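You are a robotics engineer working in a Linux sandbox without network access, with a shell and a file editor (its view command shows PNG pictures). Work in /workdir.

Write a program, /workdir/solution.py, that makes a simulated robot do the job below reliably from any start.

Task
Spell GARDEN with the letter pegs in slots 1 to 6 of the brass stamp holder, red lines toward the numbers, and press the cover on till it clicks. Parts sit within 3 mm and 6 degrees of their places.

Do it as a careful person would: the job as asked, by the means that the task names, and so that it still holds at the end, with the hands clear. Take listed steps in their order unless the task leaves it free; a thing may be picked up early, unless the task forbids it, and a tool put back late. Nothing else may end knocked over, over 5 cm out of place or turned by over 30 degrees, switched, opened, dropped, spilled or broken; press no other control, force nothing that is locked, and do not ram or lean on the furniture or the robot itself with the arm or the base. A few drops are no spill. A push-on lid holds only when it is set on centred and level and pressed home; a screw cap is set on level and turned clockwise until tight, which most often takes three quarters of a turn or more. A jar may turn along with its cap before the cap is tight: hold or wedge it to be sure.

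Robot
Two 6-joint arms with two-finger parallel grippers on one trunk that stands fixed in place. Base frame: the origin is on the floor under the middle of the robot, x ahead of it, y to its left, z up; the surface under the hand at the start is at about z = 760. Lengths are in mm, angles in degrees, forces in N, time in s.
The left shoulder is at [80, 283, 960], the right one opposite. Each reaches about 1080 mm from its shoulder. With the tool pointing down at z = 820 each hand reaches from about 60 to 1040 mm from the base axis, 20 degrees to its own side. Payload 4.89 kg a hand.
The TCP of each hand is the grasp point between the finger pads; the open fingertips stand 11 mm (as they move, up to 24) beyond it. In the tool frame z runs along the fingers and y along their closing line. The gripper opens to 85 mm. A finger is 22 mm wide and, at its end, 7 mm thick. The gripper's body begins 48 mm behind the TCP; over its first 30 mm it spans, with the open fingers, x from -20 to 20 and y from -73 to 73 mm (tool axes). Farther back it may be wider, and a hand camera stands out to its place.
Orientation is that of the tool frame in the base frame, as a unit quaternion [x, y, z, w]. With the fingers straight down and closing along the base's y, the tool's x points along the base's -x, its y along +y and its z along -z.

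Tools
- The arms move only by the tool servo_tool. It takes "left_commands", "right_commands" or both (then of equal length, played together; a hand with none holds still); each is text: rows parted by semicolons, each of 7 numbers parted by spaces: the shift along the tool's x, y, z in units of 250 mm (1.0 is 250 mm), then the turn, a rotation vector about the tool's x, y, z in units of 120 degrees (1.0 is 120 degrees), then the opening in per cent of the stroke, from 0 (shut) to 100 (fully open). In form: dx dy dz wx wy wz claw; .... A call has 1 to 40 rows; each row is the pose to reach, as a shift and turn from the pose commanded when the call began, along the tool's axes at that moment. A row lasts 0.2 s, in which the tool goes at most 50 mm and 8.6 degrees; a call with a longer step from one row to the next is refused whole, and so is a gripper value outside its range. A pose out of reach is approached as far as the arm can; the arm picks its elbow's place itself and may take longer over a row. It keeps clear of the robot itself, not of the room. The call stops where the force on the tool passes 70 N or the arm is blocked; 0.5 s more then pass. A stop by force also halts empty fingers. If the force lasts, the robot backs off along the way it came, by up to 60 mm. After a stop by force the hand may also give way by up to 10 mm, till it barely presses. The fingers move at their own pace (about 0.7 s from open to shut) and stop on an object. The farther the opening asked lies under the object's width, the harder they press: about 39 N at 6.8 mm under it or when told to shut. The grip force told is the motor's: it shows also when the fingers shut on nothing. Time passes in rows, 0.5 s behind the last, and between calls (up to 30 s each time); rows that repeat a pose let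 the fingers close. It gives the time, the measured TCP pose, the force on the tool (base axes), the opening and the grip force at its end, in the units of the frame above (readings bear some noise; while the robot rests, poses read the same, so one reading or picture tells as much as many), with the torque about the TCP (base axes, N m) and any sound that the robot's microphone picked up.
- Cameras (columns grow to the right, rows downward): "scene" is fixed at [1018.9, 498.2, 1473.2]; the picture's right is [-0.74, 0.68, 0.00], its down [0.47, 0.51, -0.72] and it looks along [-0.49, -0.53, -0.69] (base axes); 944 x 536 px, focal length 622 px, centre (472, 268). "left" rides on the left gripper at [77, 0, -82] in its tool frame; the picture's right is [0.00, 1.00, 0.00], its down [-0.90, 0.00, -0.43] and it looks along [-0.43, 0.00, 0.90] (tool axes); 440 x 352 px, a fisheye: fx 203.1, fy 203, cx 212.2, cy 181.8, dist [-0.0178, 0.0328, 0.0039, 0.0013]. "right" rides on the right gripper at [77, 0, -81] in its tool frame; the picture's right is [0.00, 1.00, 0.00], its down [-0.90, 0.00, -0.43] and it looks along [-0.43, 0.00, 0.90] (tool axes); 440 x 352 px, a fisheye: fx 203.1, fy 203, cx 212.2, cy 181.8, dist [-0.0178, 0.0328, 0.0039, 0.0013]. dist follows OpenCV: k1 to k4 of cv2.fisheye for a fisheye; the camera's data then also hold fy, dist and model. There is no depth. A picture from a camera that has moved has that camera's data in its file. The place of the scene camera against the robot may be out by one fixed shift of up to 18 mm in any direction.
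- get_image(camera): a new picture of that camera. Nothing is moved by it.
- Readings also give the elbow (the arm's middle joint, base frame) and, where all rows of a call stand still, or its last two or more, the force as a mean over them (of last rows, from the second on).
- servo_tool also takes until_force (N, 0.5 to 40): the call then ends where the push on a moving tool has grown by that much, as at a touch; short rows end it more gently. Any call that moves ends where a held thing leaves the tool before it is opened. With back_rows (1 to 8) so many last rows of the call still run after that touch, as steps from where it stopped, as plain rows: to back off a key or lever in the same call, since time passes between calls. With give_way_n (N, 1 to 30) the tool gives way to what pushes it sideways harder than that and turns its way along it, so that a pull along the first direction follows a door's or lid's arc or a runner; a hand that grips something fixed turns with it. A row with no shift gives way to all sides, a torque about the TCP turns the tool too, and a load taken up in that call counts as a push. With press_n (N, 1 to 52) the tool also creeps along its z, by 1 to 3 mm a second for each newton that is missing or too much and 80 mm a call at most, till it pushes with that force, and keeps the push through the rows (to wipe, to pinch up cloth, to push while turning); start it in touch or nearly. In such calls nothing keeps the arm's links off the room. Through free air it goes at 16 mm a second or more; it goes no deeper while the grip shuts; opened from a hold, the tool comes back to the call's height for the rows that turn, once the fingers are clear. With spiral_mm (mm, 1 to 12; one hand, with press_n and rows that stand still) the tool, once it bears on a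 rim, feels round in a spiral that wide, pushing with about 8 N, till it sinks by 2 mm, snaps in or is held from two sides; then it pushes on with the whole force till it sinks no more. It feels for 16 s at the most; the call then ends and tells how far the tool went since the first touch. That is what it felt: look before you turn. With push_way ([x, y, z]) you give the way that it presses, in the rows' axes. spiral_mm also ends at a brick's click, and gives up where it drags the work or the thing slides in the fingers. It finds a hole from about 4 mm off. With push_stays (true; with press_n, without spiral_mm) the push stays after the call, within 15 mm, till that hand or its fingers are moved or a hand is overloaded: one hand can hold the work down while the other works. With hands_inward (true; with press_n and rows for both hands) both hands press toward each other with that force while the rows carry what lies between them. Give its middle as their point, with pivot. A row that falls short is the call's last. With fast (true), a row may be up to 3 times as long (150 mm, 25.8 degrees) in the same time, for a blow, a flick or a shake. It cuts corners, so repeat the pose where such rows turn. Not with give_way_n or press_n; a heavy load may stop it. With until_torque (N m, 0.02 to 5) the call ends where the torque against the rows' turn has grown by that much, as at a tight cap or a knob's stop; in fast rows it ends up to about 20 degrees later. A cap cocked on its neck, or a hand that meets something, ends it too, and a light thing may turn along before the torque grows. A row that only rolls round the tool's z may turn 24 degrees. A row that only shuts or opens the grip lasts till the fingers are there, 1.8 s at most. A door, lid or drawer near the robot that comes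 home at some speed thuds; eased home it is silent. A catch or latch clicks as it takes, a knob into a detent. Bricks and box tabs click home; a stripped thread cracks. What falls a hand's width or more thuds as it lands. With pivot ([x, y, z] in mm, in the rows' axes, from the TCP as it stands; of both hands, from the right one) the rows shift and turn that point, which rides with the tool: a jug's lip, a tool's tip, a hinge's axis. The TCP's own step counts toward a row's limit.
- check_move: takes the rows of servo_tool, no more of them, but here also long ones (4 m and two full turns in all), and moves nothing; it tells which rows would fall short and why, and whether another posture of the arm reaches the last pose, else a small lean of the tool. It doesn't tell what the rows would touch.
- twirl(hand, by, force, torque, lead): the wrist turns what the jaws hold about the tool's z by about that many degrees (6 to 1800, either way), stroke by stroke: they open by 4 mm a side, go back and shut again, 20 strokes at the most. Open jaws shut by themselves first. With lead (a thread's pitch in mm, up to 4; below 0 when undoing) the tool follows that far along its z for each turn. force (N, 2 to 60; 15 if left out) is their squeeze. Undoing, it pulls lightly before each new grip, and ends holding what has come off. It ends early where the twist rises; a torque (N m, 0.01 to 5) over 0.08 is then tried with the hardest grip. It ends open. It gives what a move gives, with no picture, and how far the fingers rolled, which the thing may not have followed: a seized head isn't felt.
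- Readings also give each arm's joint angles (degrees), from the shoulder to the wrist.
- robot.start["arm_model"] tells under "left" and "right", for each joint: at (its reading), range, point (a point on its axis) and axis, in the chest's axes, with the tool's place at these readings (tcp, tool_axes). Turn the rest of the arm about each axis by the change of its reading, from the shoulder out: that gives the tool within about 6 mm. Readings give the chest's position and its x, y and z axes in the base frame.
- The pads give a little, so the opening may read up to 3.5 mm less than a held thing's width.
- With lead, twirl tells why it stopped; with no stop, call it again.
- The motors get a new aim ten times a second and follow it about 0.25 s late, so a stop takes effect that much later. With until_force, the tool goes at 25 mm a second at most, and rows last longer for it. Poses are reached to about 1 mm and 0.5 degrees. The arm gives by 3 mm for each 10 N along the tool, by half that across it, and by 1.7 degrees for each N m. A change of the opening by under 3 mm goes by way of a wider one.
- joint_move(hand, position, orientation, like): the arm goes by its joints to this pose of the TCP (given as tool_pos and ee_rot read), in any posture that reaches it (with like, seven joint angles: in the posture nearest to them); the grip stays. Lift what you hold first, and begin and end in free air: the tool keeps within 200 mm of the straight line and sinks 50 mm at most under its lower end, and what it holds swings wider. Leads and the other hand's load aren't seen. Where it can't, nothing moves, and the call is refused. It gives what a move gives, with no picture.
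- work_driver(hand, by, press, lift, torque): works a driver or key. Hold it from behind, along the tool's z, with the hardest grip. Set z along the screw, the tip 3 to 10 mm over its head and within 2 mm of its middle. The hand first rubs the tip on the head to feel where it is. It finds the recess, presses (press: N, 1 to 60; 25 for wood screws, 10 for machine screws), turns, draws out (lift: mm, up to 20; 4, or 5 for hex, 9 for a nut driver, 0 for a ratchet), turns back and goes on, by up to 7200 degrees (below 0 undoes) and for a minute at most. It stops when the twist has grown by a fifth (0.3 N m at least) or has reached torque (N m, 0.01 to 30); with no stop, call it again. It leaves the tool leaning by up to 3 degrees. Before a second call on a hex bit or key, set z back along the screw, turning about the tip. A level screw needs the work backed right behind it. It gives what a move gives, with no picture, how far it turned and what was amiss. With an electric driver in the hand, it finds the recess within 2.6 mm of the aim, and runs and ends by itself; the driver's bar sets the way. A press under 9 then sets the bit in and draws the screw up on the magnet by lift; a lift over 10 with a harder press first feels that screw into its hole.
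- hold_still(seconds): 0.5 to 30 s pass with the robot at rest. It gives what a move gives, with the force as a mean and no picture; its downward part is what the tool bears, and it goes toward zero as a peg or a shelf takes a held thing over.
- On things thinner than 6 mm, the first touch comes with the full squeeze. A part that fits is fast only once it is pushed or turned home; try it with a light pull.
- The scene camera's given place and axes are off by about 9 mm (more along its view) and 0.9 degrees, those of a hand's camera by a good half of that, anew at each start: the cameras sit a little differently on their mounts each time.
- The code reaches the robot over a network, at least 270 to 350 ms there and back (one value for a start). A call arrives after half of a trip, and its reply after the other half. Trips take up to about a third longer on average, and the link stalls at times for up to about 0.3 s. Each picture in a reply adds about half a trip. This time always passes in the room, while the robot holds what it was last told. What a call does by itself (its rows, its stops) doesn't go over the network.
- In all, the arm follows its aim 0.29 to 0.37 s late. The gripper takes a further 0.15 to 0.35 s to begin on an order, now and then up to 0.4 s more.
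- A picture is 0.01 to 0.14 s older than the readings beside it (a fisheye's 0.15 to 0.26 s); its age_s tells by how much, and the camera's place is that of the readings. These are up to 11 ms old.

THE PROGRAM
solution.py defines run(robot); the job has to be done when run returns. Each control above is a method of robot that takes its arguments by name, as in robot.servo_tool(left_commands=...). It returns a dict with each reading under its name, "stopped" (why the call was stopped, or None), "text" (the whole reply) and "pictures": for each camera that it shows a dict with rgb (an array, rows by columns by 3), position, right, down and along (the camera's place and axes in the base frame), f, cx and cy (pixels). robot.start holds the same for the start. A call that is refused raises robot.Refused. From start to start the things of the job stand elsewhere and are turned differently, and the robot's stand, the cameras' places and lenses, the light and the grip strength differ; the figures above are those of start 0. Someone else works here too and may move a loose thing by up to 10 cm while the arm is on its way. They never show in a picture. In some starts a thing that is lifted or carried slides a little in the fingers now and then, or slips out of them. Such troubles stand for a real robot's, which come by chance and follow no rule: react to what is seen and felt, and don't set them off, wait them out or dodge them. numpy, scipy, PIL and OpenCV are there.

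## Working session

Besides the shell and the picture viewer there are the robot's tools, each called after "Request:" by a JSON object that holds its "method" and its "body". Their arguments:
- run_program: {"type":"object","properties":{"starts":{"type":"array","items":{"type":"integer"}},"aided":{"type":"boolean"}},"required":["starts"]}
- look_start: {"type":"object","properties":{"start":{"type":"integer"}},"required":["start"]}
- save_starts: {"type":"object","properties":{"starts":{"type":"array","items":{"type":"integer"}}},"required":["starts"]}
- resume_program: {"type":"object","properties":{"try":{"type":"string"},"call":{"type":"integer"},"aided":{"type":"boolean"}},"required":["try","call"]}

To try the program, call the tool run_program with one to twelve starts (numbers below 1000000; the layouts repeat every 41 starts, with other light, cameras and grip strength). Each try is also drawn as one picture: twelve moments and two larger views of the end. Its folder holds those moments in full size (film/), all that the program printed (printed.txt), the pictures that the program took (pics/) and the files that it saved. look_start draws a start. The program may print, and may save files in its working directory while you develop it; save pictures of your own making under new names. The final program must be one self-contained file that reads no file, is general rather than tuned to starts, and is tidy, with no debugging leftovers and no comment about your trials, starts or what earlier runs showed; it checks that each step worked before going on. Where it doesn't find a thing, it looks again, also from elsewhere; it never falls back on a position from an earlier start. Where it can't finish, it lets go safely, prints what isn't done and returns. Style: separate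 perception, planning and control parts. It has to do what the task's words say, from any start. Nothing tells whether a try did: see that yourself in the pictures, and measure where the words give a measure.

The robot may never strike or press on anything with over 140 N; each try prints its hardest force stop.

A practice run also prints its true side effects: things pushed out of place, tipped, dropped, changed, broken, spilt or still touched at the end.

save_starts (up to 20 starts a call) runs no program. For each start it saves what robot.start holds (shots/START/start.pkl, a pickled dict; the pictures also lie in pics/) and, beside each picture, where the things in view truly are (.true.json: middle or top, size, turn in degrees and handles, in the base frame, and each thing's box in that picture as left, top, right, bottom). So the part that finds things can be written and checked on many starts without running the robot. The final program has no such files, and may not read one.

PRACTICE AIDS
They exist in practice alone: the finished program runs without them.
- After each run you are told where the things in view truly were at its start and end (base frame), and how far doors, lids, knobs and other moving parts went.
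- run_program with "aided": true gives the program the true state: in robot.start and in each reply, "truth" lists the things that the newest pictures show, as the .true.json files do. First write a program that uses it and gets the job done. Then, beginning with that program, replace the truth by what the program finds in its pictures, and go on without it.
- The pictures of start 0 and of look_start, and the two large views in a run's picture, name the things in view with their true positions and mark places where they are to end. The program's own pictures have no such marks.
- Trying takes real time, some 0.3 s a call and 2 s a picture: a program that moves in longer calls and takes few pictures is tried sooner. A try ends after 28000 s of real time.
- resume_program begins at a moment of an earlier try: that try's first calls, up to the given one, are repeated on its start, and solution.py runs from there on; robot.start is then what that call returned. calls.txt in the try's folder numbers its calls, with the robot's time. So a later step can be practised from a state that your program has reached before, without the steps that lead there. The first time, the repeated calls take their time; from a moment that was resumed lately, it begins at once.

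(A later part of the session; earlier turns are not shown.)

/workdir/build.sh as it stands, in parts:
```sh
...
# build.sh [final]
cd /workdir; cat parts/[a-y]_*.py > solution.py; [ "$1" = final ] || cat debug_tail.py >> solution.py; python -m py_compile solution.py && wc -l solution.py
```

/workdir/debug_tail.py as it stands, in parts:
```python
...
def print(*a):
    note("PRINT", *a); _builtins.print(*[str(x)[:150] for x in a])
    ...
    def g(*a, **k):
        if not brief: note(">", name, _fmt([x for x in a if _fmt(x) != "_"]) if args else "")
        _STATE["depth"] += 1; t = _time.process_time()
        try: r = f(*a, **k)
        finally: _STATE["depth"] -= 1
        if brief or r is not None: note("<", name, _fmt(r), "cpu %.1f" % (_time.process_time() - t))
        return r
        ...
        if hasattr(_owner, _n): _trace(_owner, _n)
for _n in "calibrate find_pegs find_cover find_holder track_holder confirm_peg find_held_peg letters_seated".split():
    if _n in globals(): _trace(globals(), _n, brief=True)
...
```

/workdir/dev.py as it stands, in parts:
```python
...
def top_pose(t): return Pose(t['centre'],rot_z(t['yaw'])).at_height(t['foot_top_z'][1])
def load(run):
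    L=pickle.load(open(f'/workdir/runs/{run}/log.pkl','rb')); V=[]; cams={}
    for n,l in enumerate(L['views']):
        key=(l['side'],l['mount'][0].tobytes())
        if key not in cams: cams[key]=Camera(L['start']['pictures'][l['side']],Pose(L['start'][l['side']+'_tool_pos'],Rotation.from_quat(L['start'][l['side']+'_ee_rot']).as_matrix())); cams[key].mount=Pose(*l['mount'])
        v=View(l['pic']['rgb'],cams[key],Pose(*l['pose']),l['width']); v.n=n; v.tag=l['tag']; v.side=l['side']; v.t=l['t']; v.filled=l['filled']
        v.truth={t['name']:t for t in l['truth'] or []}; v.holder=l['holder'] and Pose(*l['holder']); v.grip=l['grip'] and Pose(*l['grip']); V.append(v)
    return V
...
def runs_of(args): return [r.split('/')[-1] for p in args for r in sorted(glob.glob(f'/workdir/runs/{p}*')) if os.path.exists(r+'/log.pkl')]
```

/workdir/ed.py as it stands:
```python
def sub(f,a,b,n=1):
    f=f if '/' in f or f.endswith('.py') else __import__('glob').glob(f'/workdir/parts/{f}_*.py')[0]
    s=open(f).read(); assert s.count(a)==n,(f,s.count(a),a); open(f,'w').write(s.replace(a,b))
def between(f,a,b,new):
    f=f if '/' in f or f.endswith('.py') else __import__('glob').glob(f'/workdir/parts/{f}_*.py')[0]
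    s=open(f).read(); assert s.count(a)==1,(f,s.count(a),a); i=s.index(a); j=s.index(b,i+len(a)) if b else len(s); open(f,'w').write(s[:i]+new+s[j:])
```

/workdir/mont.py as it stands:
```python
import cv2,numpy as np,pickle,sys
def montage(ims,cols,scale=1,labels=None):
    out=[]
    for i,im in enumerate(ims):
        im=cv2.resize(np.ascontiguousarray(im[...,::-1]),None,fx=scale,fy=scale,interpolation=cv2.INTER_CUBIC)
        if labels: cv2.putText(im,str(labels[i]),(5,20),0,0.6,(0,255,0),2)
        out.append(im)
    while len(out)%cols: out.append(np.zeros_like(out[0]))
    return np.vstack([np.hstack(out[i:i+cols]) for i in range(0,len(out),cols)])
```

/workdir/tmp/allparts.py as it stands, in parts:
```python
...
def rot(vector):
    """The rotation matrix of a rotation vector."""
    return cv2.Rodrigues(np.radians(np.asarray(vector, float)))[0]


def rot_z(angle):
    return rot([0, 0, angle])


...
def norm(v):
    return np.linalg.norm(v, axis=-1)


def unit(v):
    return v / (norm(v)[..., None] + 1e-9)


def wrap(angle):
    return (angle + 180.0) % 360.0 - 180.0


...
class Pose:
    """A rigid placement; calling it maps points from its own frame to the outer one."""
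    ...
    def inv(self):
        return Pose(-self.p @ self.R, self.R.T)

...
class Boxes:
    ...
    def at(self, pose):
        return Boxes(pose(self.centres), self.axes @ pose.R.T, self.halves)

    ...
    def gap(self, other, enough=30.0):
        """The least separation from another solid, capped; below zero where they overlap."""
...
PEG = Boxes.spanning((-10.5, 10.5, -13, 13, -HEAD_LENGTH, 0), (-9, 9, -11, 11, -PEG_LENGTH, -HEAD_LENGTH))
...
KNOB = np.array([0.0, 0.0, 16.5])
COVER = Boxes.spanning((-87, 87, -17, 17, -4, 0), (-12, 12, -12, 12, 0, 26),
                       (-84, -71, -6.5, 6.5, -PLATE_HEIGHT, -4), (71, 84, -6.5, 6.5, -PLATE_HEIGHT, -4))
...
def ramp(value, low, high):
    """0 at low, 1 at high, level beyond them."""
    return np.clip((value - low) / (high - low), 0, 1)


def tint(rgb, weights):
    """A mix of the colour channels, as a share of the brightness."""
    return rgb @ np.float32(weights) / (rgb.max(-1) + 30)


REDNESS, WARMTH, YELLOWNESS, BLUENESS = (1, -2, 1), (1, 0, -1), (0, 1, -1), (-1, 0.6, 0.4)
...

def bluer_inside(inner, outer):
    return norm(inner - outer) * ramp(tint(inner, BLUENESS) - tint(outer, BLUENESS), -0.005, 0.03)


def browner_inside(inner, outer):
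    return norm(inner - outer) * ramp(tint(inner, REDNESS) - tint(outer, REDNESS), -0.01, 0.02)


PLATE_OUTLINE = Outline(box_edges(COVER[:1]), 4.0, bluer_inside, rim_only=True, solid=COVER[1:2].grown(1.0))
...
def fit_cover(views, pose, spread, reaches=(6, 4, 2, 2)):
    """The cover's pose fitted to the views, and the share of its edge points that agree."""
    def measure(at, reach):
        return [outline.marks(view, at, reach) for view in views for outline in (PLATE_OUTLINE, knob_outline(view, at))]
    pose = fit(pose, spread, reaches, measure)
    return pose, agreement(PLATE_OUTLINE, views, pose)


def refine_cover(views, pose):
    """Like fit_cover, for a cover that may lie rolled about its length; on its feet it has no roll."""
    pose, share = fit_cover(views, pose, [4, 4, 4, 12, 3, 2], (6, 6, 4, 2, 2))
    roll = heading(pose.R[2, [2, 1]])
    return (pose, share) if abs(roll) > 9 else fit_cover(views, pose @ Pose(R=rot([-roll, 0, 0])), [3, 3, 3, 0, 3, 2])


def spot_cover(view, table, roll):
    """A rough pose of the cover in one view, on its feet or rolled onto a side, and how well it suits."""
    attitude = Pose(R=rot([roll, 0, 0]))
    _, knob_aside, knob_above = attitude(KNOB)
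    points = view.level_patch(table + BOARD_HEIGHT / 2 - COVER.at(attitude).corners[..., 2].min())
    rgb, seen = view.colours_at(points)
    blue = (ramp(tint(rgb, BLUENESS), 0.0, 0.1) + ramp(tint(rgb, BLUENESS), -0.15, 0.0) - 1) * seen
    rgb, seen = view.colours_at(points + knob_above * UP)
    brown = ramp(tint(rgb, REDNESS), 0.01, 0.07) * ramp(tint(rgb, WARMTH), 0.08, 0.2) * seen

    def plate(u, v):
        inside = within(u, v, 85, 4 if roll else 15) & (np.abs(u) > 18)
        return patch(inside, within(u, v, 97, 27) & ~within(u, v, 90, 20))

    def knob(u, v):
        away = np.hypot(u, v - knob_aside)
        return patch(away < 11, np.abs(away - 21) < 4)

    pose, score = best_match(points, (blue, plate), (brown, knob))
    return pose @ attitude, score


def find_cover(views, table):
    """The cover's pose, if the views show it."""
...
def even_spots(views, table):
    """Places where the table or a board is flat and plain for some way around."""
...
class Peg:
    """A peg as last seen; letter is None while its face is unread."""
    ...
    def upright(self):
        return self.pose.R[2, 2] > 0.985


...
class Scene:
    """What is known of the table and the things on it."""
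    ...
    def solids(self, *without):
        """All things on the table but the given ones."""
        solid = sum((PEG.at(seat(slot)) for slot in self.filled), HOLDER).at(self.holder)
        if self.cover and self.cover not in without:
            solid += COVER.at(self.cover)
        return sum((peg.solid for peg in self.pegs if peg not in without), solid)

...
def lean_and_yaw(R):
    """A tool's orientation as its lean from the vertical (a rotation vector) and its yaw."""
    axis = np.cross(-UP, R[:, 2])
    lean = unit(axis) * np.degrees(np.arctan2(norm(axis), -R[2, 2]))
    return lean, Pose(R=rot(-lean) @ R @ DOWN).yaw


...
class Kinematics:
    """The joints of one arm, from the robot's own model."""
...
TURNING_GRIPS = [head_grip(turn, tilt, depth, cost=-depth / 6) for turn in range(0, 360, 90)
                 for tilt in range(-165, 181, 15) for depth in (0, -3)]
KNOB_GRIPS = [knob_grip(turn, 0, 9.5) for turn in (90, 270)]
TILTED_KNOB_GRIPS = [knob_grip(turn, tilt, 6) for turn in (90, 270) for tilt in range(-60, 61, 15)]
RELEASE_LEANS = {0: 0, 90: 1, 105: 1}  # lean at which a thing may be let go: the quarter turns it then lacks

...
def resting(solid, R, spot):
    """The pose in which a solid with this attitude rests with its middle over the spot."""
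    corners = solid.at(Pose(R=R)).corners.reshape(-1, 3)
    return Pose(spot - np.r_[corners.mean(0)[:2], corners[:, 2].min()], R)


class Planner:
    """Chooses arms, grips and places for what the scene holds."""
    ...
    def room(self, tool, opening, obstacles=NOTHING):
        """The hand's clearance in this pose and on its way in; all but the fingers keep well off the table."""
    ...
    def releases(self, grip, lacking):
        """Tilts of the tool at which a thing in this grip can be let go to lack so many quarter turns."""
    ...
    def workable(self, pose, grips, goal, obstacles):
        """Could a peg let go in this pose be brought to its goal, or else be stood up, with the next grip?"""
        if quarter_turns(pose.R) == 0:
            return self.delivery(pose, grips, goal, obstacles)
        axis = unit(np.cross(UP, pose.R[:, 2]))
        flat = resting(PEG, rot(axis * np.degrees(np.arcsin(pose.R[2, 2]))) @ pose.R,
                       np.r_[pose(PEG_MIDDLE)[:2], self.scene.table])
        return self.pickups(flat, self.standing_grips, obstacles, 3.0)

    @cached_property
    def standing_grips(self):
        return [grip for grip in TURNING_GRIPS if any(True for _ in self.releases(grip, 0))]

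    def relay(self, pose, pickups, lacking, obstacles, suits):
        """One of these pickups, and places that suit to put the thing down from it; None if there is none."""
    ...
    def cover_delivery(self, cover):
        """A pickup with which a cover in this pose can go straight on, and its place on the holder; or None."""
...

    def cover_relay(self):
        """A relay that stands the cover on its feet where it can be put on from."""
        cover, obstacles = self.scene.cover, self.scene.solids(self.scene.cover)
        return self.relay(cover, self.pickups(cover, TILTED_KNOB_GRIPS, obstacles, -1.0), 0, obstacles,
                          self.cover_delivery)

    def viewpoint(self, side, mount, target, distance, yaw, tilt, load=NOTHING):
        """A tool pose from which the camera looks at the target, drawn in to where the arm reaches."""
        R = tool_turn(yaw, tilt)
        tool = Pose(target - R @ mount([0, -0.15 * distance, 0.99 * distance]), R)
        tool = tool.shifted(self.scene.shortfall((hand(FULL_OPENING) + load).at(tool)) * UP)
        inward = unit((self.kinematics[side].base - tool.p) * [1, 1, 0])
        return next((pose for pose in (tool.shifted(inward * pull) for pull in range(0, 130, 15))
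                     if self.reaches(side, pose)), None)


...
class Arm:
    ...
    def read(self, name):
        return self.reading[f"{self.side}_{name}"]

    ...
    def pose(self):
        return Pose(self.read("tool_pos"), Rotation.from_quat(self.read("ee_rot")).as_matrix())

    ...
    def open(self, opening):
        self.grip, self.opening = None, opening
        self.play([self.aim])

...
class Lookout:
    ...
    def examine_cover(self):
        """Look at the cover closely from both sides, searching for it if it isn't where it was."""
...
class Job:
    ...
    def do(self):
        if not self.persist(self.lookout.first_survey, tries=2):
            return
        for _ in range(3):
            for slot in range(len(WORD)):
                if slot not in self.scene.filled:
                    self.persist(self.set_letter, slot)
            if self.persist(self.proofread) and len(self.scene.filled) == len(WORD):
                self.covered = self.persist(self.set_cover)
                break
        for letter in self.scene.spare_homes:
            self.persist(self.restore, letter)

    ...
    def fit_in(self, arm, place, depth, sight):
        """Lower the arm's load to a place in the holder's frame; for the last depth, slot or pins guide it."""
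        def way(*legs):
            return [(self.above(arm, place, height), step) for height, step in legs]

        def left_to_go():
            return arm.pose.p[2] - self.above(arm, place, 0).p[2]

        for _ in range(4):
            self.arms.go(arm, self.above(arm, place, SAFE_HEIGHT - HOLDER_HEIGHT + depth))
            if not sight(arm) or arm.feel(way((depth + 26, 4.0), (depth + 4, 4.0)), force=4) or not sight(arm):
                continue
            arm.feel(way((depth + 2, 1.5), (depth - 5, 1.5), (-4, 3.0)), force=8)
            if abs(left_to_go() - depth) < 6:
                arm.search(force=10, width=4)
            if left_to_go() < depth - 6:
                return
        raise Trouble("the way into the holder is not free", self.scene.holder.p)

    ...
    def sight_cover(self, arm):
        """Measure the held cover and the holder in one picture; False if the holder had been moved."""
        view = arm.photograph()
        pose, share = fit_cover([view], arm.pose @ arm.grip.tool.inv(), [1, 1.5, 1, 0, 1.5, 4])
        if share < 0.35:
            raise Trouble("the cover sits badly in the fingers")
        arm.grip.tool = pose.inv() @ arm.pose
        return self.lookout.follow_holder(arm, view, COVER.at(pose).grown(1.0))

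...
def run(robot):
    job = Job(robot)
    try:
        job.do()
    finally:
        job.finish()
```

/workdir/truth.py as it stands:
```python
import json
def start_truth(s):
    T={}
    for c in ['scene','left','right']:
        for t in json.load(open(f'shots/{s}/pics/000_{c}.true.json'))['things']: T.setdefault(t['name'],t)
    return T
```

View /workdir/tmp/a.png

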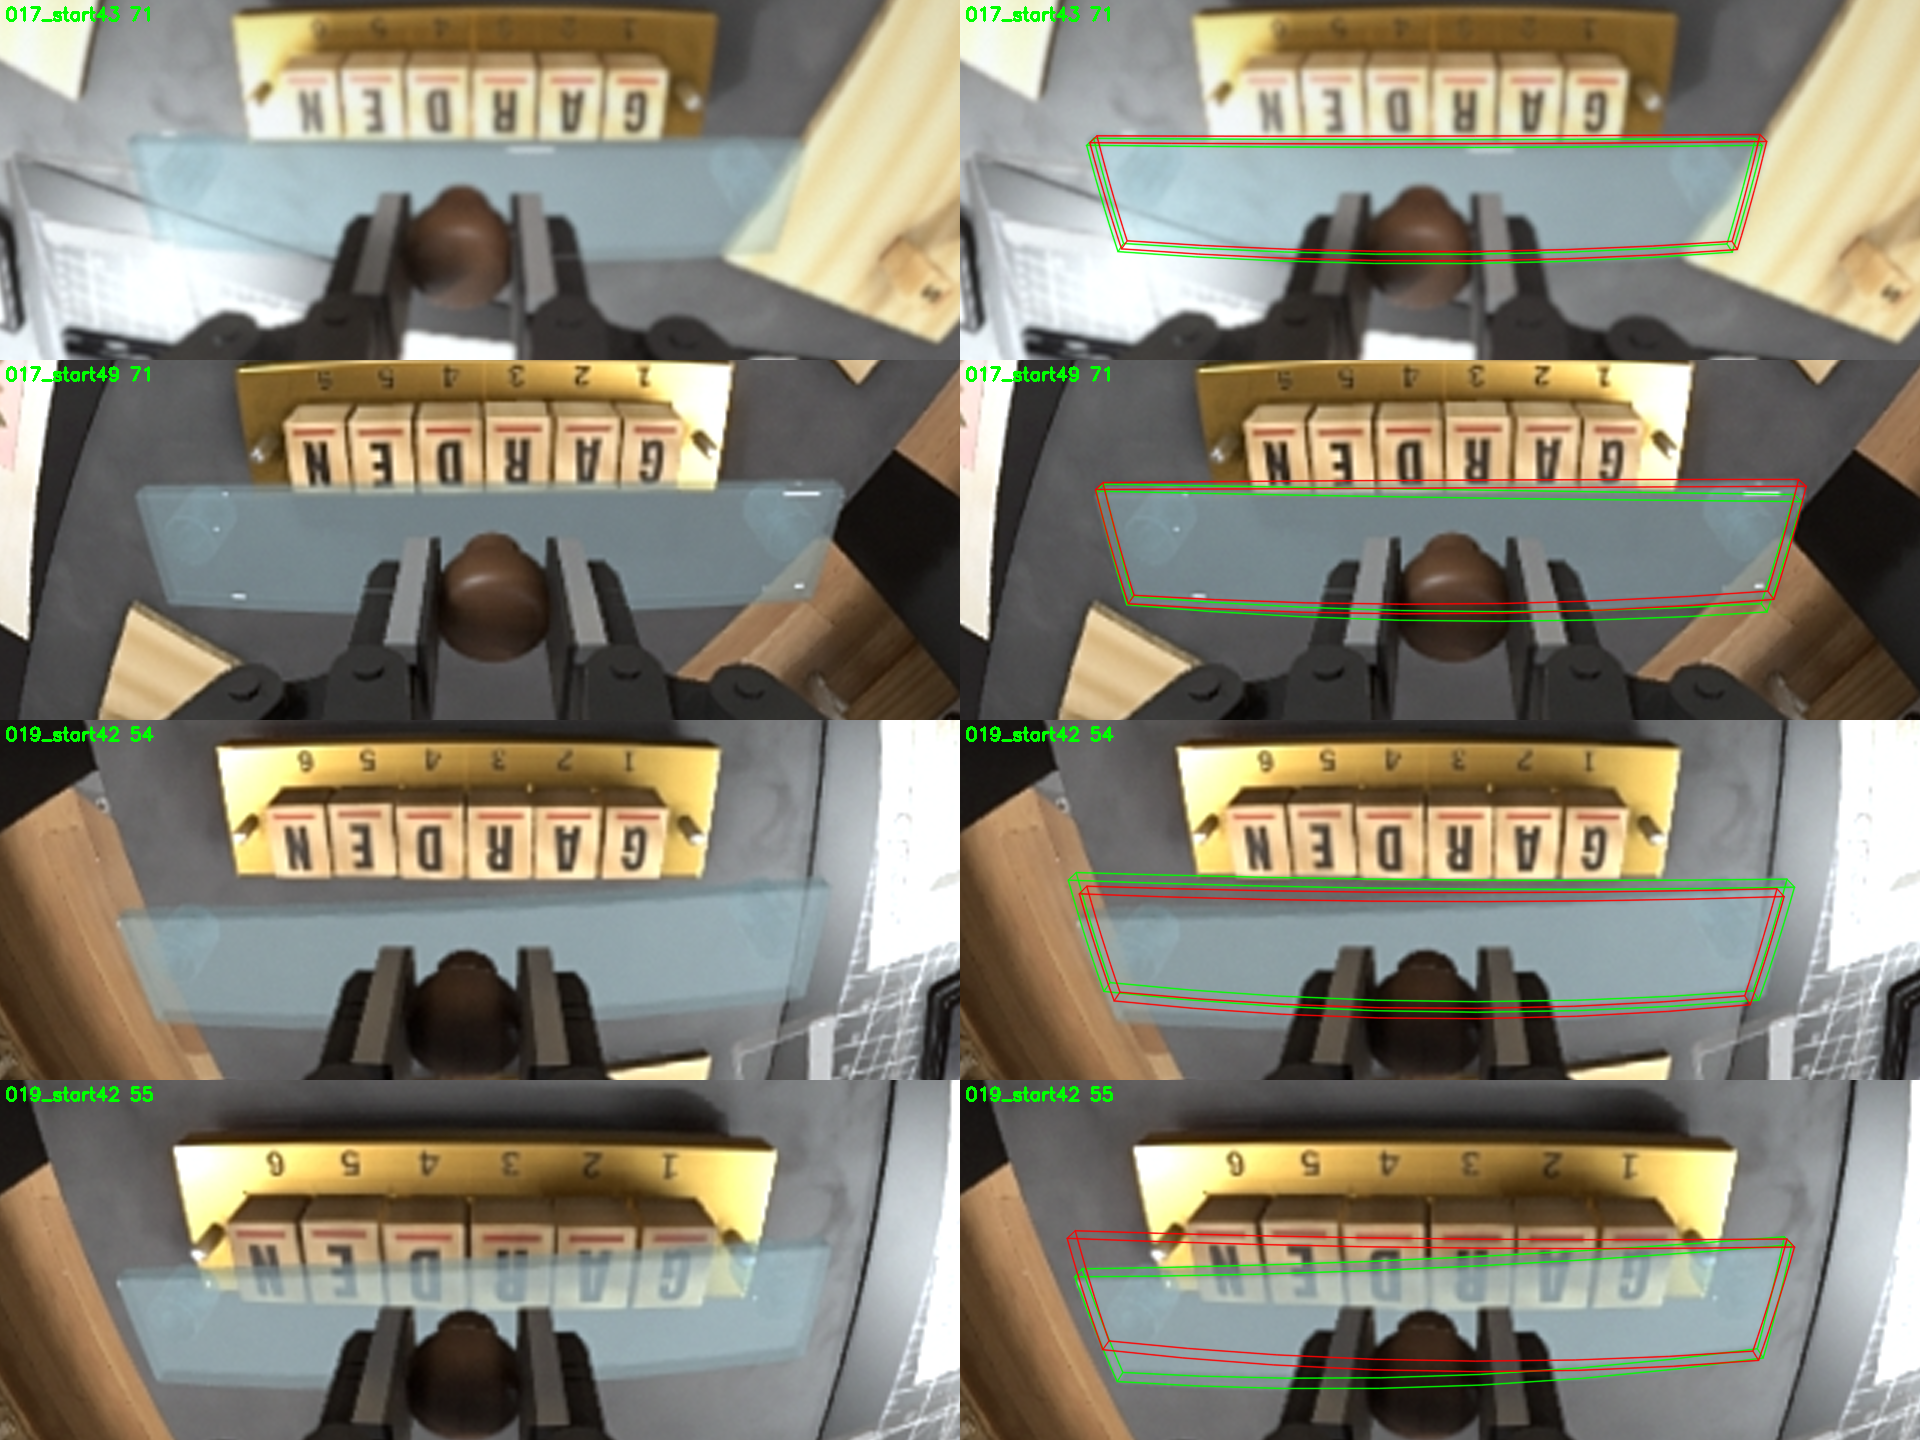

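```bash
cd /workdir && cat > t43.py <<'E'
from dev import *
import allparts as A
cases=pickle.load(open('tmp/cover_cases.pkl','rb'))
held=[v for v in cases if 'sight_cover' in v.tag]
def old(inner,outer): return norm(inner - outer) * ramp(tint(inner, BLUENESS) - tint(outer, BLUENESS), -0.005, 0.03)
def mk(keep,lo,hi,g0,g1,cap=999):
    def f(inner,outer):
        r=inner-keep*outer
        return np.minimum(old(inner,outer),cap)*ramp(tint(r,BLUENESS),lo,hi)*ramp(r[...,1]/(inner[...,1]+10),g0,g1)
    return f
def single(v,exp): return fit_cover([v],exp,[1,1.5,1,0,1.5,4])
def multi(v,exp): return max((fit_cover([v],exp@Pose(R=rot_z(t)),[1,1.5,1,0,1.5,3],(4,3,2,2)) for t in (0,-4,4)),key=lambda f:f[1])
def multi2(v,exp): return max((fit_cover([v],exp@Pose(R=rot_z(t)),[1,1.5,1,0,1.5,3],(3,2,2)) for t in (0,-3,3,-6,6)),key=lambda f:f[1])
for name,f in [('old',old),('a',mk(.45,-.04,.04,.1,.3)),('b',mk(.45,-.08,0,.1,.3)),('c',mk(.35,-.1,-.02,.2,.4)),('d',mk(.45,-.08,0,.0,.2))]:
  for how in (single,multi,multi2):
    A.PLATE_OUTLINE.contrast=f; rows=[]
    for v in held:
        exp=v.tool@v.grip.inv(); pose,share=how(v,exp); t=v.true
        rows.append((norm(pose.p[:2]-t['centre'][:2]),abs(wrap(2*(pose.yaw-t['yaw']))/2),share))
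    rows=np.array(rows); print(name,how.__name__,'pos med %.2f max %.2f'%(np.median(rows[:,0]),rows[:,0].max()),'yaw med %.2f max %.2f'%(np.median(rows[:,1]),rows[:,1].max()),'share',np.percentile(rows[:,2],[0,10,50]), [(v.run[-2:],v.n,r[:2].round(1).tolist()) for v,r in zip(held,rows) if r[0]>2.2 or r[1]>1.5])
E
python t43.py
```

```text
old single pos med 0.71 max 8.77 yaw med 0.37 max 3.80 share [0.44 0.68 0.86] [('45', 55, [2.5, 0.3]), ('42', 54, [4.7, 3.8]), ('42', 55, [8.8, 3.4]), ('56', 84, [4.9, 0.4])]
old multi pos med 0.70 max 4.48 yaw med 0.37 max 3.75 share [0.65 0.72 0.88] [('42', 55, [4.5, 3.7]), ('64', 85, [1.1, 1.6])]
old multi2 pos med 0.71 max 4.49 yaw med 0.36 max 3.72 share [0.63 0.74 0.88] [('42', 55, [4.5, 3.7])]
a single pos med 0.78 max 4.31 yaw med 0.42 max 3.58 share [0.6  0.74 0.89] [('43', 71, [2.2, 0.0]), ('49', 71, [3.3, 1.5]), ('42', 54, [4.3, 3.6]), ('64', 85, [0.8, 1.7])]
a multi pos med 0.72 max 2.46 yaw med 0.36 max 1.72 share [0.64 0.75 0.89] [('43', 71, [2.2, 0.0]), ('51', 70, [2.5, 1.0]), ('64', 85, [0.8, 1.7])]
a multi2 pos med 0.71 max 2.21 yaw med 0.34 max 1.15 share [0.64 0.76 0.89] [('43', 71, [2.2, 0.0])]
b single pos med 0.78 max 4.49 yaw med 0.36 max 3.62 share [0.55 0.73 0.91] [('42', 54, [4.5, 3.6]), ('64', 85, [0.8, 1.7])]
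b multi pos med 0.68 max 2.03 yaw med 0.33 max 1.64 share [0.63 0.76 0.92] [('64', 85, [0.7, 1.6])]
b multi2 pos med 0.67 max 2.05 yaw med 0.31 max 1.12 share [0.69 0.78 0.92] []
c single pos med 0.73 max 4.37 yaw med 0.36 max 3.84 share [0.6  0.74 0.91] [('42', 54, [4.4, 3.8]), ('64', 85, [0.7, 1.6])]
c multi pos med 0.69 max 1.96 yaw med 0.36 max 1.66 share [0.63 0.77 0.92] [('64', 85, [0.7, 1.7])]
c multi2 pos med 0.62 max 1.87 yaw med 0.30 max 1.11 share [0.71 0.78 0.92] []
d single pos med 0.78 max 4.48 yaw med 0.35 max 3.89 share [0.55 0.74 0.9 ] [('42', 54, [4.5, 3.9]), ('64', 85, [0.8, 1.7])]
d multi pos med 0.70 max 2.03 yaw med 0.33 max 1.70 share [0.61 0.76 0.91] [('64', 85, [0.8, 1.7])]
d multi2 pos med 0.67 max 2.05 yaw med 0.31 max 1.12 share [0.69 0.77 0.92] []
```

```bash
cd /workdir && cat > t45.py <<'E'
from dev import *
import allparts as A
def old(inner,outer): return norm(inner - outer) * ramp(tint(inner, BLUENESS) - tint(outer, BLUENESS), -0.005, 0.03)
def mk(keep,lo,hi,g0,g1,cap=999):
    def f(inner,outer):
        r=inner-keep*outer
        return np.minimum(old(inner,outer),cap)*ramp(tint(r,BLUENESS),lo,hi)*ramp(r[...,1]/(inner[...,1]+10),g0,g1)
    return f
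F=[('old',old),('c',mk(.35,-.1,-.02,.2,.4))]
for run in runs_of(sys.argv[1:]):
    V=load(run); out=run
    ex=[v for v in V if 'examine_cover' in v.tag and 'search' not in v.tag and 'survey' not in v.tag][:3]
    if not ex or 'clear cover' not in ex[0].truth: continue
    t=ex[0].truth['clear cover']; pk=[v for v in V if 'pick_cover' in v.tag][:1]
    first=[v for v in V if 'first_survey' in v.tag and 'calibrate' not in v.tag]
    for name,f in F:
        A.PLATE_OUTLINE.contrast=f
        c=find_cover(first,760.)
        c2=find_cover(ex,760.)
        starts=[x for x in (c,c2) if x]
        if not starts: out+=' | %s none'%name; continue
        pose,share=max((refine_cover(ex,s) for s in starts),key=lambda f:f[1])
        p2,s2=fit_cover(pk,pose,[1,1,.5,0,.5,1],(3,2,2)) if pk else (pose,0)
        e=lambda p:'%.1f/%.1f'%(norm(p.p[:2]-t['centre'][:2]),abs(wrap(2*(p.yaw-t['yaw']))/2)) if p else 'None'
        out+=' | %s first %s close %s ex %s sh %.2f pick %s sh %.2f'%(name,e(c),e(c2),e(pose),share,e(p2),s2)
    print(out,flush=True)
E
(timeout 570 python t45.py 019 > tmp/o1.txt &  timeout 570 python t45.py 017 014 > tmp/o2.txt; wait); cat tmp/o1.txt tmp/o2.txt
```

```text
019_start42 | old first 0.5/0.4 close 0.4/0.3 ex 0.4/0.3 sh 0.96 pick 0.3/0.5 sh 0.98 | c first 0.5/0.4 close 0.3/0.3 ex 0.3/0.3 sh 0.97 pick 0.3/0.4 sh 0.98
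019_start44 | old first 0.5/0.1 close 0.3/0.0 ex 0.3/0.0 sh 0.91 pick 0.4/0.1 sh 1.00 | c first 0.4/0.2 close 0.1/0.1 ex 0.1/0.1 sh 0.95 pick 0.1/0.0 sh 0.98
019_start46 | old first 1.1/0.4 close 0.9/0.4 ex 0.9/0.4 sh 0.76 pick 1.6/0.9 sh 0.61 | c first 1.1/0.3 close 1.0/0.4 ex 1.0/0.4 sh 0.75 pick 1.7/1.0 sh 0.61
019_start48 | old first 0.3/0.1 close 0.5/0.2 ex 0.5/0.2 sh 0.92 pick 0.2/0.3 sh 0.92 | c first 0.3/0.1 close 0.5/0.2 ex 0.5/0.2 sh 0.92 pick 0.2/0.3 sh 0.92
019_start56 | old first 0.3/0.2 close 0.2/0.4 ex 0.2/0.4 sh 0.99 pick 0.6/0.3 sh 0.93 | c first 0.4/0.2 close 0.2/0.4 ex 0.2/0.4 sh 0.99 pick 0.6/0.2 sh 0.94
019_start57 | old first 0.6/0.0 close 0.7/0.0 ex 0.7/0.0 sh 0.94 pick 0.6/0.0 sh 1.00 | c first 0.7/0.0 close 0.6/0.0 ex 0.6/0.0 sh 0.97 pick 0.5/0.0 sh 1.00
019_start58 | old first 0.1/0.0 close 0.3/0.0 ex 0.3/0.0 sh 0.87 pick 0.4/0.1 sh 0.98 | c first 0.1/0.0 close 0.3/0.0 ex 0.3/0.0 sh 0.87 pick 0.4/0.1 sh 0.98
019_start59 | old first 0.2/0.1 close 0.1/0.1 ex 0.1/0.1 sh 0.87 pick 0.7/0.1 sh 1.00 | c first 0.2/0.1 close 0.0/0.0 ex 0.0/0.0 sh 0.88 pick 0.8/0.2 sh 0.94
019_start60 | old first 0.1/0.0 close 0.4/0.1 ex 0.4/0.1 sh 0.90 pick 0.4/0.2 sh 1.00 | c first 0.1/0.1 close 0.4/0.2 ex 0.4/0.2 sh 0.90 pick 0.5/0.3 sh 1.00
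019_start61 | old first 0.7/0.1 close 0.8/0.3 ex 0.8/0.3 sh 0.96 pick 2.0/0.2 sh 0.68 | c first 0.6/0.1 close 0.8/0.3 ex 0.8/0.3 sh 0.98 pick 2.0/0.2 sh 0.68
019_start62 | old first 1.0/0.0 close 0.6/0.4 ex 0.6/0.4 sh 0.83 pick 0.4/0.4 sh 0.85 | c first 1.0/0.1 close 0.6/0.4 ex 0.6/0.4 sh 0.84 pick 0.4/0.4 sh 0.85
019_start64 | old first 0.7/0.3 close 0.4/0.4 ex 0.4/0.4 sh 0.87 pick 0.6/0.3 sh 0.82 | c first 0.8/0.4 close 0.4/0.4 ex 0.4/0.4 sh 0.90 pick 0.6/0.3 sh 0.83
017_start43 | old first 0.3/0.2 close 0.7/0.1 ex 0.7/0.1 sh 0.87 pick 0.9/0.5 sh 0.81 | c first 0.3/0.2 close 0.8/0.3 ex 0.8/0.3 sh 0.80 pick 1.3/0.4 sh 0.80
017_start45 | old first 0.4/0.2 close 0.4/0.6 ex 0.4/0.7 sh 0.91 pick 0.3/0.4 sh 0.95 | c first 0.4/0.3 close 0.4/0.6 ex 0.4/0.6 sh 0.92 pick 0.5/0.5 sh 0.98
017_start47 | old first 1.3/0.5 close 1.0/0.4 ex 1.0/0.4 sh 0.82 pick 0.3/0.3 sh 0.99 | c first 1.3/0.5 close 1.0/0.3 ex 1.0/0.3 sh 0.82 pick 0.2/0.2 sh 0.99
017_start49 | old first 0.4/0.6 close 0.2/0.8 ex 0.2/0.8 sh 0.88 pick 0.6/0.6 sh 0.92 | c first 0.4/0.6 close 0.2/0.8 ex 0.2/0.8 sh 0.89 pick 0.6/0.7 sh 0.92
017_start51 | old first 1.1/0.4 close 0.5/0.4 ex 0.5/0.4 sh 0.92 pick 1.3/0.4 sh 0.79 | c first 1.1/0.4 close 0.5/0.4 ex 0.5/0.4 sh 0.93 pick 1.3/0.4 sh 0.77
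017_start53 | old first 0.9/0.4 close 0.4/0.4 ex 0.4/0.4 sh 0.98 pick 0.9/0.4 sh 0.94 | c first 0.9/0.4 close 0.5/0.4 ex 0.5/0.4 sh 0.98 pick 1.0/0.3 sh 0.94
017_start55 | old first 1.5/0.6 close 0.6/0.8 ex 0.6/0.8 sh 0.96 pick 0.7/0.7 sh 0.96 | c first 1.5/0.6 close 0.6/0.8 ex 0.6/0.8 sh 0.96 pick 0.9/0.6 sh 0.99
014_start11 | old first 1.3/0.1 close 0.9/0.2 ex 0.9/0.2 sh 0.94 pick 0.8/0.4 sh 0.84 | c first 1.3/0.1 close 0.9/0.2 ex 0.9/0.2 sh 0.94 pick 0.9/0.4 sh 0.86
014_start9 | old first 0.6/0.1 close 0.3/0.1 ex 0.3/0.1 sh 0.96 pick 0.3/0.0 sh 0.96 | c first 0.5/0.1 close 0.3/0.0 ex 0.3/0.0 sh 0.96 pick 0.3/0.1 sh 0.98
```

```bash
cd /workdir && python - <<'E'
from ed import *
between('d','def bluer_inside','def browner_inside','''def bluer_inside(inner, outer):
    """The clear plate lets a part of what lies behind it through and adds a pale blue of its own."""
    own = inner - 0.35 * outer
    veiled = ramp(tint(own, BLUENESS), -0.1, -0.02) * ramp(own[..., 1] / (inner[..., 1] + 10), 0.2, 0.4)
    return veiled * norm(inner - outer) * ramp(tint(inner, BLUENESS) - tint(outer, BLUENESS), -0.005, 0.03)


''')
sub('d','''def spot_cover(''','''def find_held_cover(view, expected):
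    """The pose of the held cover, which may have turned on its knob; None if the view doesn't show it."""
    starts = (expected @ Pose(R=rot_z(turn)) for turn in (0, -3, 3, -6, 6, -10, 10))
    pose, share = max((fit_cover([view], start, [1, 1.5, 1, 0, 1.5, 3], (3, 2, 2)) for start in starts),
                      key=lambda fitted: fitted[1])
    return pose if share > 0.45 else None


def spot_cover(''')
sub('h','''        pose, share = fit_cover([view], arm.pose @ arm.grip.tool.inv(), [1, 1.5, 1, 0, 1.5, 4])
        if share < 0.35:
''','''        pose = find_held_cover(view, arm.pose @ arm.grip.tool.inv())
        if not pose:
''')
sub('f','for tilt in range(-60, 61, 15)]\nRELEASE','for tilt in range(-90, 91, 15)]\nRELEASE')
sub('f','''        return self.pickups(flat, self.standing_grips, obstacles, 3.0)

    @cached_property
    def standing_grips(self):
        return [grip for grip in TURNING_GRIPS if any(True for _ in self.releases(grip, 0))]
''','''        return self.pickups(flat, self.standing_grips[PEG], obstacles, 3.0)

    @cached_property
    def standing_grips(self):
        """For a peg and for the cover: the grips from which it can be let go upright."""
        return {grips[0].solid: [grip for grip in grips if list(self.releases(grip, 0))]
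                for grips in (TURNING_GRIPS, TILTED_KNOB_GRIPS)}
''')
between('f','    def cover_relay','    def viewpoint','''    def cover_relay(self):
        """A relay that stands the cover where it can be put on from, or else lays it where it can be stood up."""
        cover, obstacles = self.scene.cover, self.scene.solids(self.scene.cover)
        pickups = self.pickups(cover, TILTED_KNOB_GRIPS, obstacles, -1.0)
        return (self.relay(cover, pickups, 0, obstacles, self.cover_delivery)
                or self.relay(cover, pickups, 1, obstacles,
                              lambda pose: self.pickups(pose, self.standing_grips[COVER], obstacles, 2.5)))

''')
sub('h','''        for _ in range(3):
            self.lookout.examine_cover()''','''        for _ in range(4):
            self.lookout.examine_cover()''')
sub('debug_tail.py','find_held_peg letters','find_held_peg find_held_cover letters')
E
cat t19.py; grep -n "cover" runs/019_start46/notes.txt | tail -40 | cut -c1-200
```

```text
from dev import *
for run in ['012_start0','012_start22']:
    V=load(run); E=[];F=[]
    for v in V:
        if 'sight_peg' in v.tag:
            e=v.tool@v.grip.inv(); d,L,t=held_letter(v)
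            r=v.tool.inv()@e
            off=r(PEG_MIDDLE*.5)[1]
            e2=v.tool@r.shifted([0,-off,0])
            T=v.tool.inv()(np.array(t['centre'],float))
            inh=lambda p: v.tool.inv()(p(PEG_MIDDLE))-T
            a=find_held_peg(v,e2,L)
            if a is None: print(v.n,'NONE'); continue
            E.append(inh(a))
            if np.abs(inh(e2)).max()>1.9 or np.abs(inh(a)).max()>1.6: print(run[4:],v.n,v.side[0],L,'true',T,t['tilt'],'exp',inh(e2),'fit',inh(a),turn_of((e2.inv()@a).R),'like %.2f'%face_likeness([v],a,L))
        if 0:
            c=[(norm(v.tool([0,0,60])-t['centre']),k[7].upper(),t) for k,t in v.truth.items() if 'peg' in k and t['tilt']<3]
            if not c: continue
            d,L,t=min(c,key=lambda c:c[0])
            if d>15: continue
            p=top_pose(t)
            for dz in (-1,0,3,5):
                s=confirm_peg(v,Peg(p.shifted([.7,-.7,dz]),L),760.2)
                if not s or s.letter!=L or norm(s.pose.p-p.p)>2.2: print('confirm',v.n,L,dz,s and (s.letter,s.pose.p-p.p,s.likeness))
                if s: F.append(v.tool.R.T@(s.pose.p-p.p))
    print(np.mean(E,0),np.std(E,0),len(F),np.mean(F,0),np.std(F,0))
342: 469.4   > examine_cover []
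343: 474.6    view63 right set_cover/examine_cover/look [ 659.1 -299.   852.3]
344: 479.5    view64 right set_cover/examine_cover/look [ 638.8 -278.5  875.3]
345: 484.2    view65 right set_cover/examine_cover/look [ 666.3 -248.6  853.6]
346: 484.2    < find_cover <[ 642.48 -271.26  788.13] yaw 93.6 z[ 0.   -0.04  1.  ]> cpu 2.9
347: 484.2   > pick_cover [Pickup(right w24 open 36 cost 2.1 <[ 0.    0.   31.13] yaw 90.0 z[ 0.  0. -1.]>)]
348: 492.2    view66 right persist/set_cover/pick_cover [ 644.  -274.2  844.7]
352: 497.2   < pick_cover right cpu 0.1
355: 501.7         TRUE clear cover [609.0, -10.0, 776.0] yaw 32.0 tilt 103 [754.0, 799.0]
357: 501.7  PRINT set_cover: the right hand lost what it held
368: 515.0   < find_cover <[609.6  -11.21 776.25] yaw 32.1 z[-0.53  0.84 -0.13]> cpu 2.4
370: 515.0  > set_cover []
371: 515.0   > examine_cover []
372: 531.1    view70 right set_cover/examine_cover/look [594.4 -40.2 839.9]
373: 536.2    view71 right set_cover/examine_cover/look [603.3  -8.9 861.5]
374: 541.1    view72 right set_cover/examine_cover/look [639.7 -22.3 837.3]
375: 541.1    < find_cover <[610.14 -10.66 776.6 ] yaw 32.0 z[-0.53  0.84 -0.13]> cpu 2.8
376: 541.1  PRINT set_cover: the cover lies where no hand can take it
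377: 541.1  > set_cover []
378: 541.1   > examine_cover []
379: 551.1    view73 right set_cover/examine_cover/look [596.5 -35.4 839. ]
380: 556.2    view74 right set_cover/examine_cover/look [603.9 -11.7 862. ]
381: 561.1    view75 right set_cover/examine_cover/look [641.  -21.9 840.8]
382: 561.1    < find_cover <[610.32 -10.72 777.04] yaw 31.8 z[-0.52  0.84 -0.15]> cpu 2.9
383: 561.1  PRINT set_cover: the cover lies where no hand can take it
384: 561.1  > set_cover []
385: 561.1   > examine_cover []
386: 571.2    view76 right set_cover/examine_cover/look [592.5 -38.9 839.2]
387: 576.4    view77 right set_cover/examine_cover/look [603.   -9.9 864.4]
388: 581.3    view78 right set_cover/examine_cover/look [641.3 -21.5 837.6]
389: 581.3    < find_cover <[610.05 -10.37 777.74] yaw 31.9 z[-0.52  0.84 -0.14]> cpu 2.7
390: 581.3  PRINT set_cover: the cover lies where no hand can take it
391: 581.3  > set_cover []
392: 581.3   > examine_cover []
393: 591.2    view79 right set_cover/examine_cover/look [594.5 -38.7 842.3]
394: 596.1    view80 right set_cover/examine_cover/look [600.9  -9.1 864.3]
395: 601.0    view81 right set_cover/examine_cover/look [641.1 -21.8 840.5]
396: 601.0    < find_cover <[610.09 -10.56 776.88] yaw 31.8 z[-0.52  0.84 -0.13]> cpu 2.7
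397: 601.0  PRINT set_cover: the cover lies where no hand can take it
401: 609.0  PRINT Not done: the cover is not on
```

```bash
cd /workdir && cat > t46.py <<'E'
from dev import *
run='019_start46'; V=load(run); L=pickle.load(open(f'runs/{run}/log.pkl','rb'))
first=[v for v in V if 'first_survey' in v.tag and 'calibrate' not in v.tag]
sc=Scene(); sc.table=760.; sc.holder=V[-1].holder; sc.filled=tuple(range(6)); sc.spots=even_spots(first,760.)
T={}
for v in V: T.update(v.truth)
sc.pegs=[Peg(top_pose(t),k[7].upper()) for k,t in T.items() if 'peg' in k and k[7].upper() in 'STB']
print(sc.holder.p,sc.holder.yaw,len(sc.spots),[(p.letter,p.middle) for p in sc.pegs])
pl=Planner(sc,{s:Kinematics(L['start'],s) for s in ('left','right')})
def chain(pose,verbose=False):
    sc.cover=pose; out=[]
    for i in range(4):
        if pl.cover_delivery(sc.cover): return out+['on']
        plan=pl.cover_relay()
        if not plan: return out+['STUCK']
        place=next(plan[1]); out.append('%s lean %.0f -> z%.2f'%(plan[0].side,norm(lean_and_yaw((sc.cover@plan[0].grip.tool).R)[0]),place.R[2,2]))
        if verbose: print(place.p,place.yaw,place.R[:,2])
        sc.cover=place
    return out+['LOOP']
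z=np.array([-0.53,0.84,-0.13]); x=rot_z(32)[:,0]; z=unit(z-x*(z@x))
t=time.time(); print(chain(Pose([610.1,-10.7,776.6],np.c_[x,np.cross(z,x),z]),True),time.time()-t)
rng=np.random.default_rng(0); n=0; stuck=0
while n<60:
    R=rot_z(rng.uniform(0,360))@rot([rng.choice([62,104]),0,0]); p=resting(COVER,R,np.array([rng.uniform(540,760),rng.uniform(-330,200),760.]))
    sc.cover=None
    if COVER.at(p).gap(sc.solids())<1: continue
    n+=1; t=time.time(); c=chain(p)
    if c[-1]!='on' or len(c)>2: print(p.p,p.R[:,2],'gap %.0f'%COVER.at(p).gap(sc.solids(sc.cover)),c,'%.1f'%(time.time()-t))
E
python t46.py
```

```text
[627.22  76.96 780.55] -168.09774350669693 301 [('S', array([685. , 300. , 786.5])), ('B', array([ 554. , -212. ,  786.5])), ('T', array([625. , 339. , 786.5]))]
[597.75 -56.4  777.  ] 31.99999999999999 [-0.53  0.85  0.  ]
[640.   0. 784.] 1.999999999999979 [-0.  0.  1.]
['left lean 7 -> z0.00', 'right lean 30 -> z1.00', 'on'] 0.3984999656677246
[ 545.89 -318.55  777.93] [-0.74  0.63 -0.24] gap 30 ['right lean 14 -> z0.00', 'right lean 30 -> z1.00', 'on'] 0.3
[ 728.7  -316.32  777.93] [ 0.02 -0.97 -0.24] gap 30 ['right lean 14 -> z0.00', 'right lean 30 -> z1.00', 'on'] 0.3
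[725.81 -42.5  777.93] [-0.96  0.12 -0.24] gap 30 ['right lean 14 -> z0.00', 'right lean 30 -> z1.00', 'on'] 0.3
[762.14 192.91 777.93] [ 0.65  0.72 -0.24] gap 30 ['left lean 14 -> z0.00', 'left lean 30 -> z1.00', 'on'] 0.3
[ 687.67 -122.25  777.93] [-0.89  0.38 -0.24] gap 30 ['right lean 14 -> z0.00', 'right lean 30 -> z1.00', 'on'] 0.3
[701.82 -54.29 777.93] [ 0.73 -0.64 -0.24] gap 30 ['right lean 14 -> z0.00', 'right lean 30 -> z1.00', 'on'] 0.3
[ 615.43 -254.2   777.93] [ 0.35 -0.91 -0.24] gap 30 ['right lean 14 -> z0.00', 'right lean 30 -> z1.00', 'on'] 0.3
[ 592.01 -298.5   777.93] [ 0.3   0.92 -0.24] gap 30 ['right lean 14 -> z0.00', 'right lean 30 -> z1.00', 'on'] 0.3
[ 586.   -278.5   777.93] [ 0.55  0.8  -0.24] gap 16 ['STUCK'] 0.0
[ 685.84 -220.65  777.93] [-0.47  0.85 -0.24] gap 30 ['right lean 14 -> z0.00', 'right lean 30 -> z1.00', 'on'] 0.3
[633.89 178.77 777.93] [-0.7   0.67 -0.24] gap 2 ['left lean 14 -> z0.00', 'left lean 30 -> z1.00', 'on'] 0.3
[633.55   2.84 777.93] [ 0.    0.97 -0.24] gap 22 ['left lean 14 -> z0.00', 'right lean 30 -> z1.00', 'on'] 0.3
[729.18 185.99 777.93] [-0.19 -0.95 -0.24] gap 30 ['left lean 14 -> z0.00', 'left lean 30 -> z1.00', 'on'] 0.3
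[ 739.27 -190.27  777.93] [-0.92 -0.31 -0.24] gap 30 ['right lean 14 -> z0.00', 'right lean 30 -> z1.00', 'on'] 0.3
[ 743.83 -304.53  777.93] [-0.24  0.94 -0.24] gap 30 ['right lean 14 -> z0.00', 'right lean 30 -> z1.00', 'on'] 0.3
[636.34 178.25 777.93] [ 0.39 -0.89 -0.24] gap 30 ['left lean 14 -> z0.00', 'left lean 30 -> z1.00', 'on'] 0.4
[ 742.48 -303.74  777.93] [ 0.54  0.81 -0.24] gap 30 ['right lean 14 -> z0.00', 'left lean 30 -> z1.00', 'on'] 0.4
[ 718.86 -326.54  777.93] [-0.87 -0.43 -0.24] gap 30 ['right lean 14 -> z0.00', 'right lean 30 -> z1.00', 'on'] 0.3
[ 751.71 -262.17  777.93] [ 0.96  0.14 -0.24] gap 30 ['right lean 14 -> z0.00', 'left lean 30 -> z1.00', 'on'] 0.3
[ 549.99 -130.91  777.93] [-0.73 -0.64 -0.24] gap 30 ['right lean 14 -> z0.00', 'right lean 30 -> z1.00', 'on'] 0.3
[ 725.23 -198.97  777.93] [-0.97  0.01 -0.24] gap 30 ['right lean 14 -> z0.00', 'right lean 30 -> z1.00', 'on'] 0.3
[742.77 -29.19 777.93] [ 0.59  0.77 -0.24] gap 30 ['right lean 14 -> z0.00', 'right lean 30 -> z1.00', 'on'] 0.3
[653.78 -48.95 777.93] [-0.46  0.86 -0.24] gap 30 ['right lean 14 -> z0.00', 'left lean 30 -> z1.00', 'on'] 0.3
[755.38 -21.49 777.93] [ 0.04 -0.97 -0.24] gap 30 ['right lean 14 -> z0.00', 'right lean 30 -> z1.00', 'on'] 0.3
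[709.22 159.18 777.93] [ 0.17  0.96 -0.24] gap 28 ['left lean 14 -> z0.00', 'left lean 30 -> z1.00', 'on'] 0.3
[ 559.14 -295.6   777.93] [ 0.7  -0.68 -0.24] gap 23 ['right lean 14 -> z0.00', 'right lean 30 -> z1.00', 'on'] 0.3
[ 646.22 -246.12  777.93] [-0.71 -0.66 -0.24] gap 24 ['right lean 14 -> z0.00', 'right lean 30 -> z1.00', 'on'] 0.3
[ 714.74 -276.85  777.93] [ 0.24  0.94 -0.24] gap 30 ['right lean 14 -> z0.00', 'right lean 30 -> z1.00', 'on'] 0.3
[580.54 184.51 777.93] [ 0.07  0.97 -0.24] gap 30 ['left lean 14 -> z0.00', 'left lean 30 -> z1.00', 'on'] 0.3
[ 738.53 -292.11  777.93] [-0.58  0.77 -0.24] gap 30 ['right lean 14 -> z0.00', 'right lean 30 -> z1.00', 'on'] 0.3
[ 620.45 -159.56  777.93] [-0.84 -0.49 -0.24] gap 30 ['right lean 14 -> z0.00', 'right lean 30 -> z1.00', 'on'] 0.3
[ 623.78 -109.39  777.93] [ 0.96 -0.15 -0.24] gap 26 ['right lean 14 -> z0.00', 'right lean 30 -> z1.00', 'on'] 0.3
[ 628.47 -325.86  777.93] [-0.25  0.94 -0.24] gap 30 ['right lean 14 -> z0.00', 'right lean 30 -> z1.00', 'on'] 0.3
[757.42 189.88 777.93] [ 0.45  0.86 -0.24] gap 30 ['left lean 14 -> z0.00', 'left lean 30 -> z1.00', 'on'] 0.3
[740.95 -73.52 777.93] [-0.02  0.97 -0.24] gap 30 ['right lean 14 -> z0.00', 'right lean 30 -> z1.00', 'on'] 0.3
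[ 691.23 -176.92  777.93] [-0.73 -0.64 -0.24] gap 30 ['right lean 14 -> z0.00', 'right lean 30 -> z1.00', 'on'] 0.3
[ 646.6  -106.56  777.93] [ 0.43 -0.87 -0.24] gap 30 ['right lean 14 -> z0.00', 'right lean 30 -> z1.00', 'on'] 0.3
```

```bash
cd /workdir && python - <<'E'
s=open('t46.py').read().split('z=np.array')[0]
exec(s)
sc.cover=None
for yaw in range(0,360,30):
    R=rot_z(yaw)@rot([104,0,0]); p=resting(COVER,R,np.array([640,-100,760.]))
    P=pl.pickups(p,pl.standing_grips[COVER],sc.solids(),-10)
    print(yaw,p.p,p(KNOB),[(q.side,'lean %.0f'%norm(lean_and_yaw((p@q.grip.tool).R)[0]),'room %.1f'%pl.room(p@q.grip.tool,q.opening,sc.solids())) for q in P])
print([(np.round(g.tool.R[:,2],2),list(pl.releases(g,0))) for g in pl.standing_grips[COVER]])
E
```

```text
[627.22  76.96 780.55] -168.09774350669693 301 [('S', array([685. , 300. , 786.5])), ('B', array([ 554. , -212. ,  786.5])), ('T', array([625. , 339. , 786.5]))]
0 [ 640.   -104.12  777.93] [ 640.   -120.13  773.94] [('right', 'lean 44', 'room -8.5')]
30 [ 642.06 -103.57  777.93] [ 650.07 -117.44  773.94] [('right', 'lean 44', 'room -8.5')]
60 [ 643.57 -102.06  777.93] [ 657.44 -110.07  773.94] [('right', 'lean 44', 'room -8.5')]
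90 [ 644.12 -100.    777.93] [ 660.13 -100.    773.94] []
120 [643.57 -97.94 777.93] [657.44 -89.93 773.94] [('left', 'lean 44', 'room -8.5')]
150 [642.06 -96.43 777.93] [650.07 -82.56 773.94] [('left', 'lean 44', 'room -8.5')]
180 [640.   -95.88 777.93] [640.   -79.87 773.94] []
210 [637.94 -96.43 777.93] [629.93 -82.56 773.94] [('right', 'lean 44', 'room -8.9'), ('left', 'lean 44', 'room -8.9')]
240 [636.43 -97.94 777.93] [622.56 -89.93 773.94] [('right', 'lean 44', 'room -8.5'), ('left', 'lean 44', 'room -8.5')]
270 [ 635.88 -100.    777.93] [ 619.87 -100.    773.94] [('right', 'lean 44', 'room -8.5'), ('left', 'lean 44', 'room -8.5')]
300 [ 636.43 -102.06  777.93] [ 622.56 -110.07  773.94] [('right', 'lean 44', 'room -8.5'), ('left', 'lean 44', 'room -8.5')]
330 [ 637.94 -103.57  777.93] [ 629.93 -117.44  773.94] []
[(array([ 0.  ,  0.71, -0.71]), [-45]), (array([ 0.  ,  0.5 , -0.87]), [-30]), (array([ 0.  ,  0.26, -0.97]), [-15]), (array([ 0.,  0., -1.]), [0]), (array([-0.  , -0.26, -0.97]), [15]), (array([-0.  , -0.5 , -0.87]), [30]), (array([-0.  , -0.71, -0.71]), [45]), (array([-0.  , -0.87, -0.5 ]), [60]), (array([-0.  , -0.71, -0.71]), [-45]), (array([-0.  , -0.5 , -0.87]), [-30]), (array([-0.  , -0.26, -0.97]), [-15]), (array([ 0.,  0., -1.]), [0]), (array([ 0.  ,  0.26, -0.97]), [15]), (array([ 0.  ,  0.5 , -0.87]), [30]), (array([ 0.  ,  0.71, -0.71]), [45]), (array([ 0.  ,  0.87, -0.5 ]), [60])]
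```

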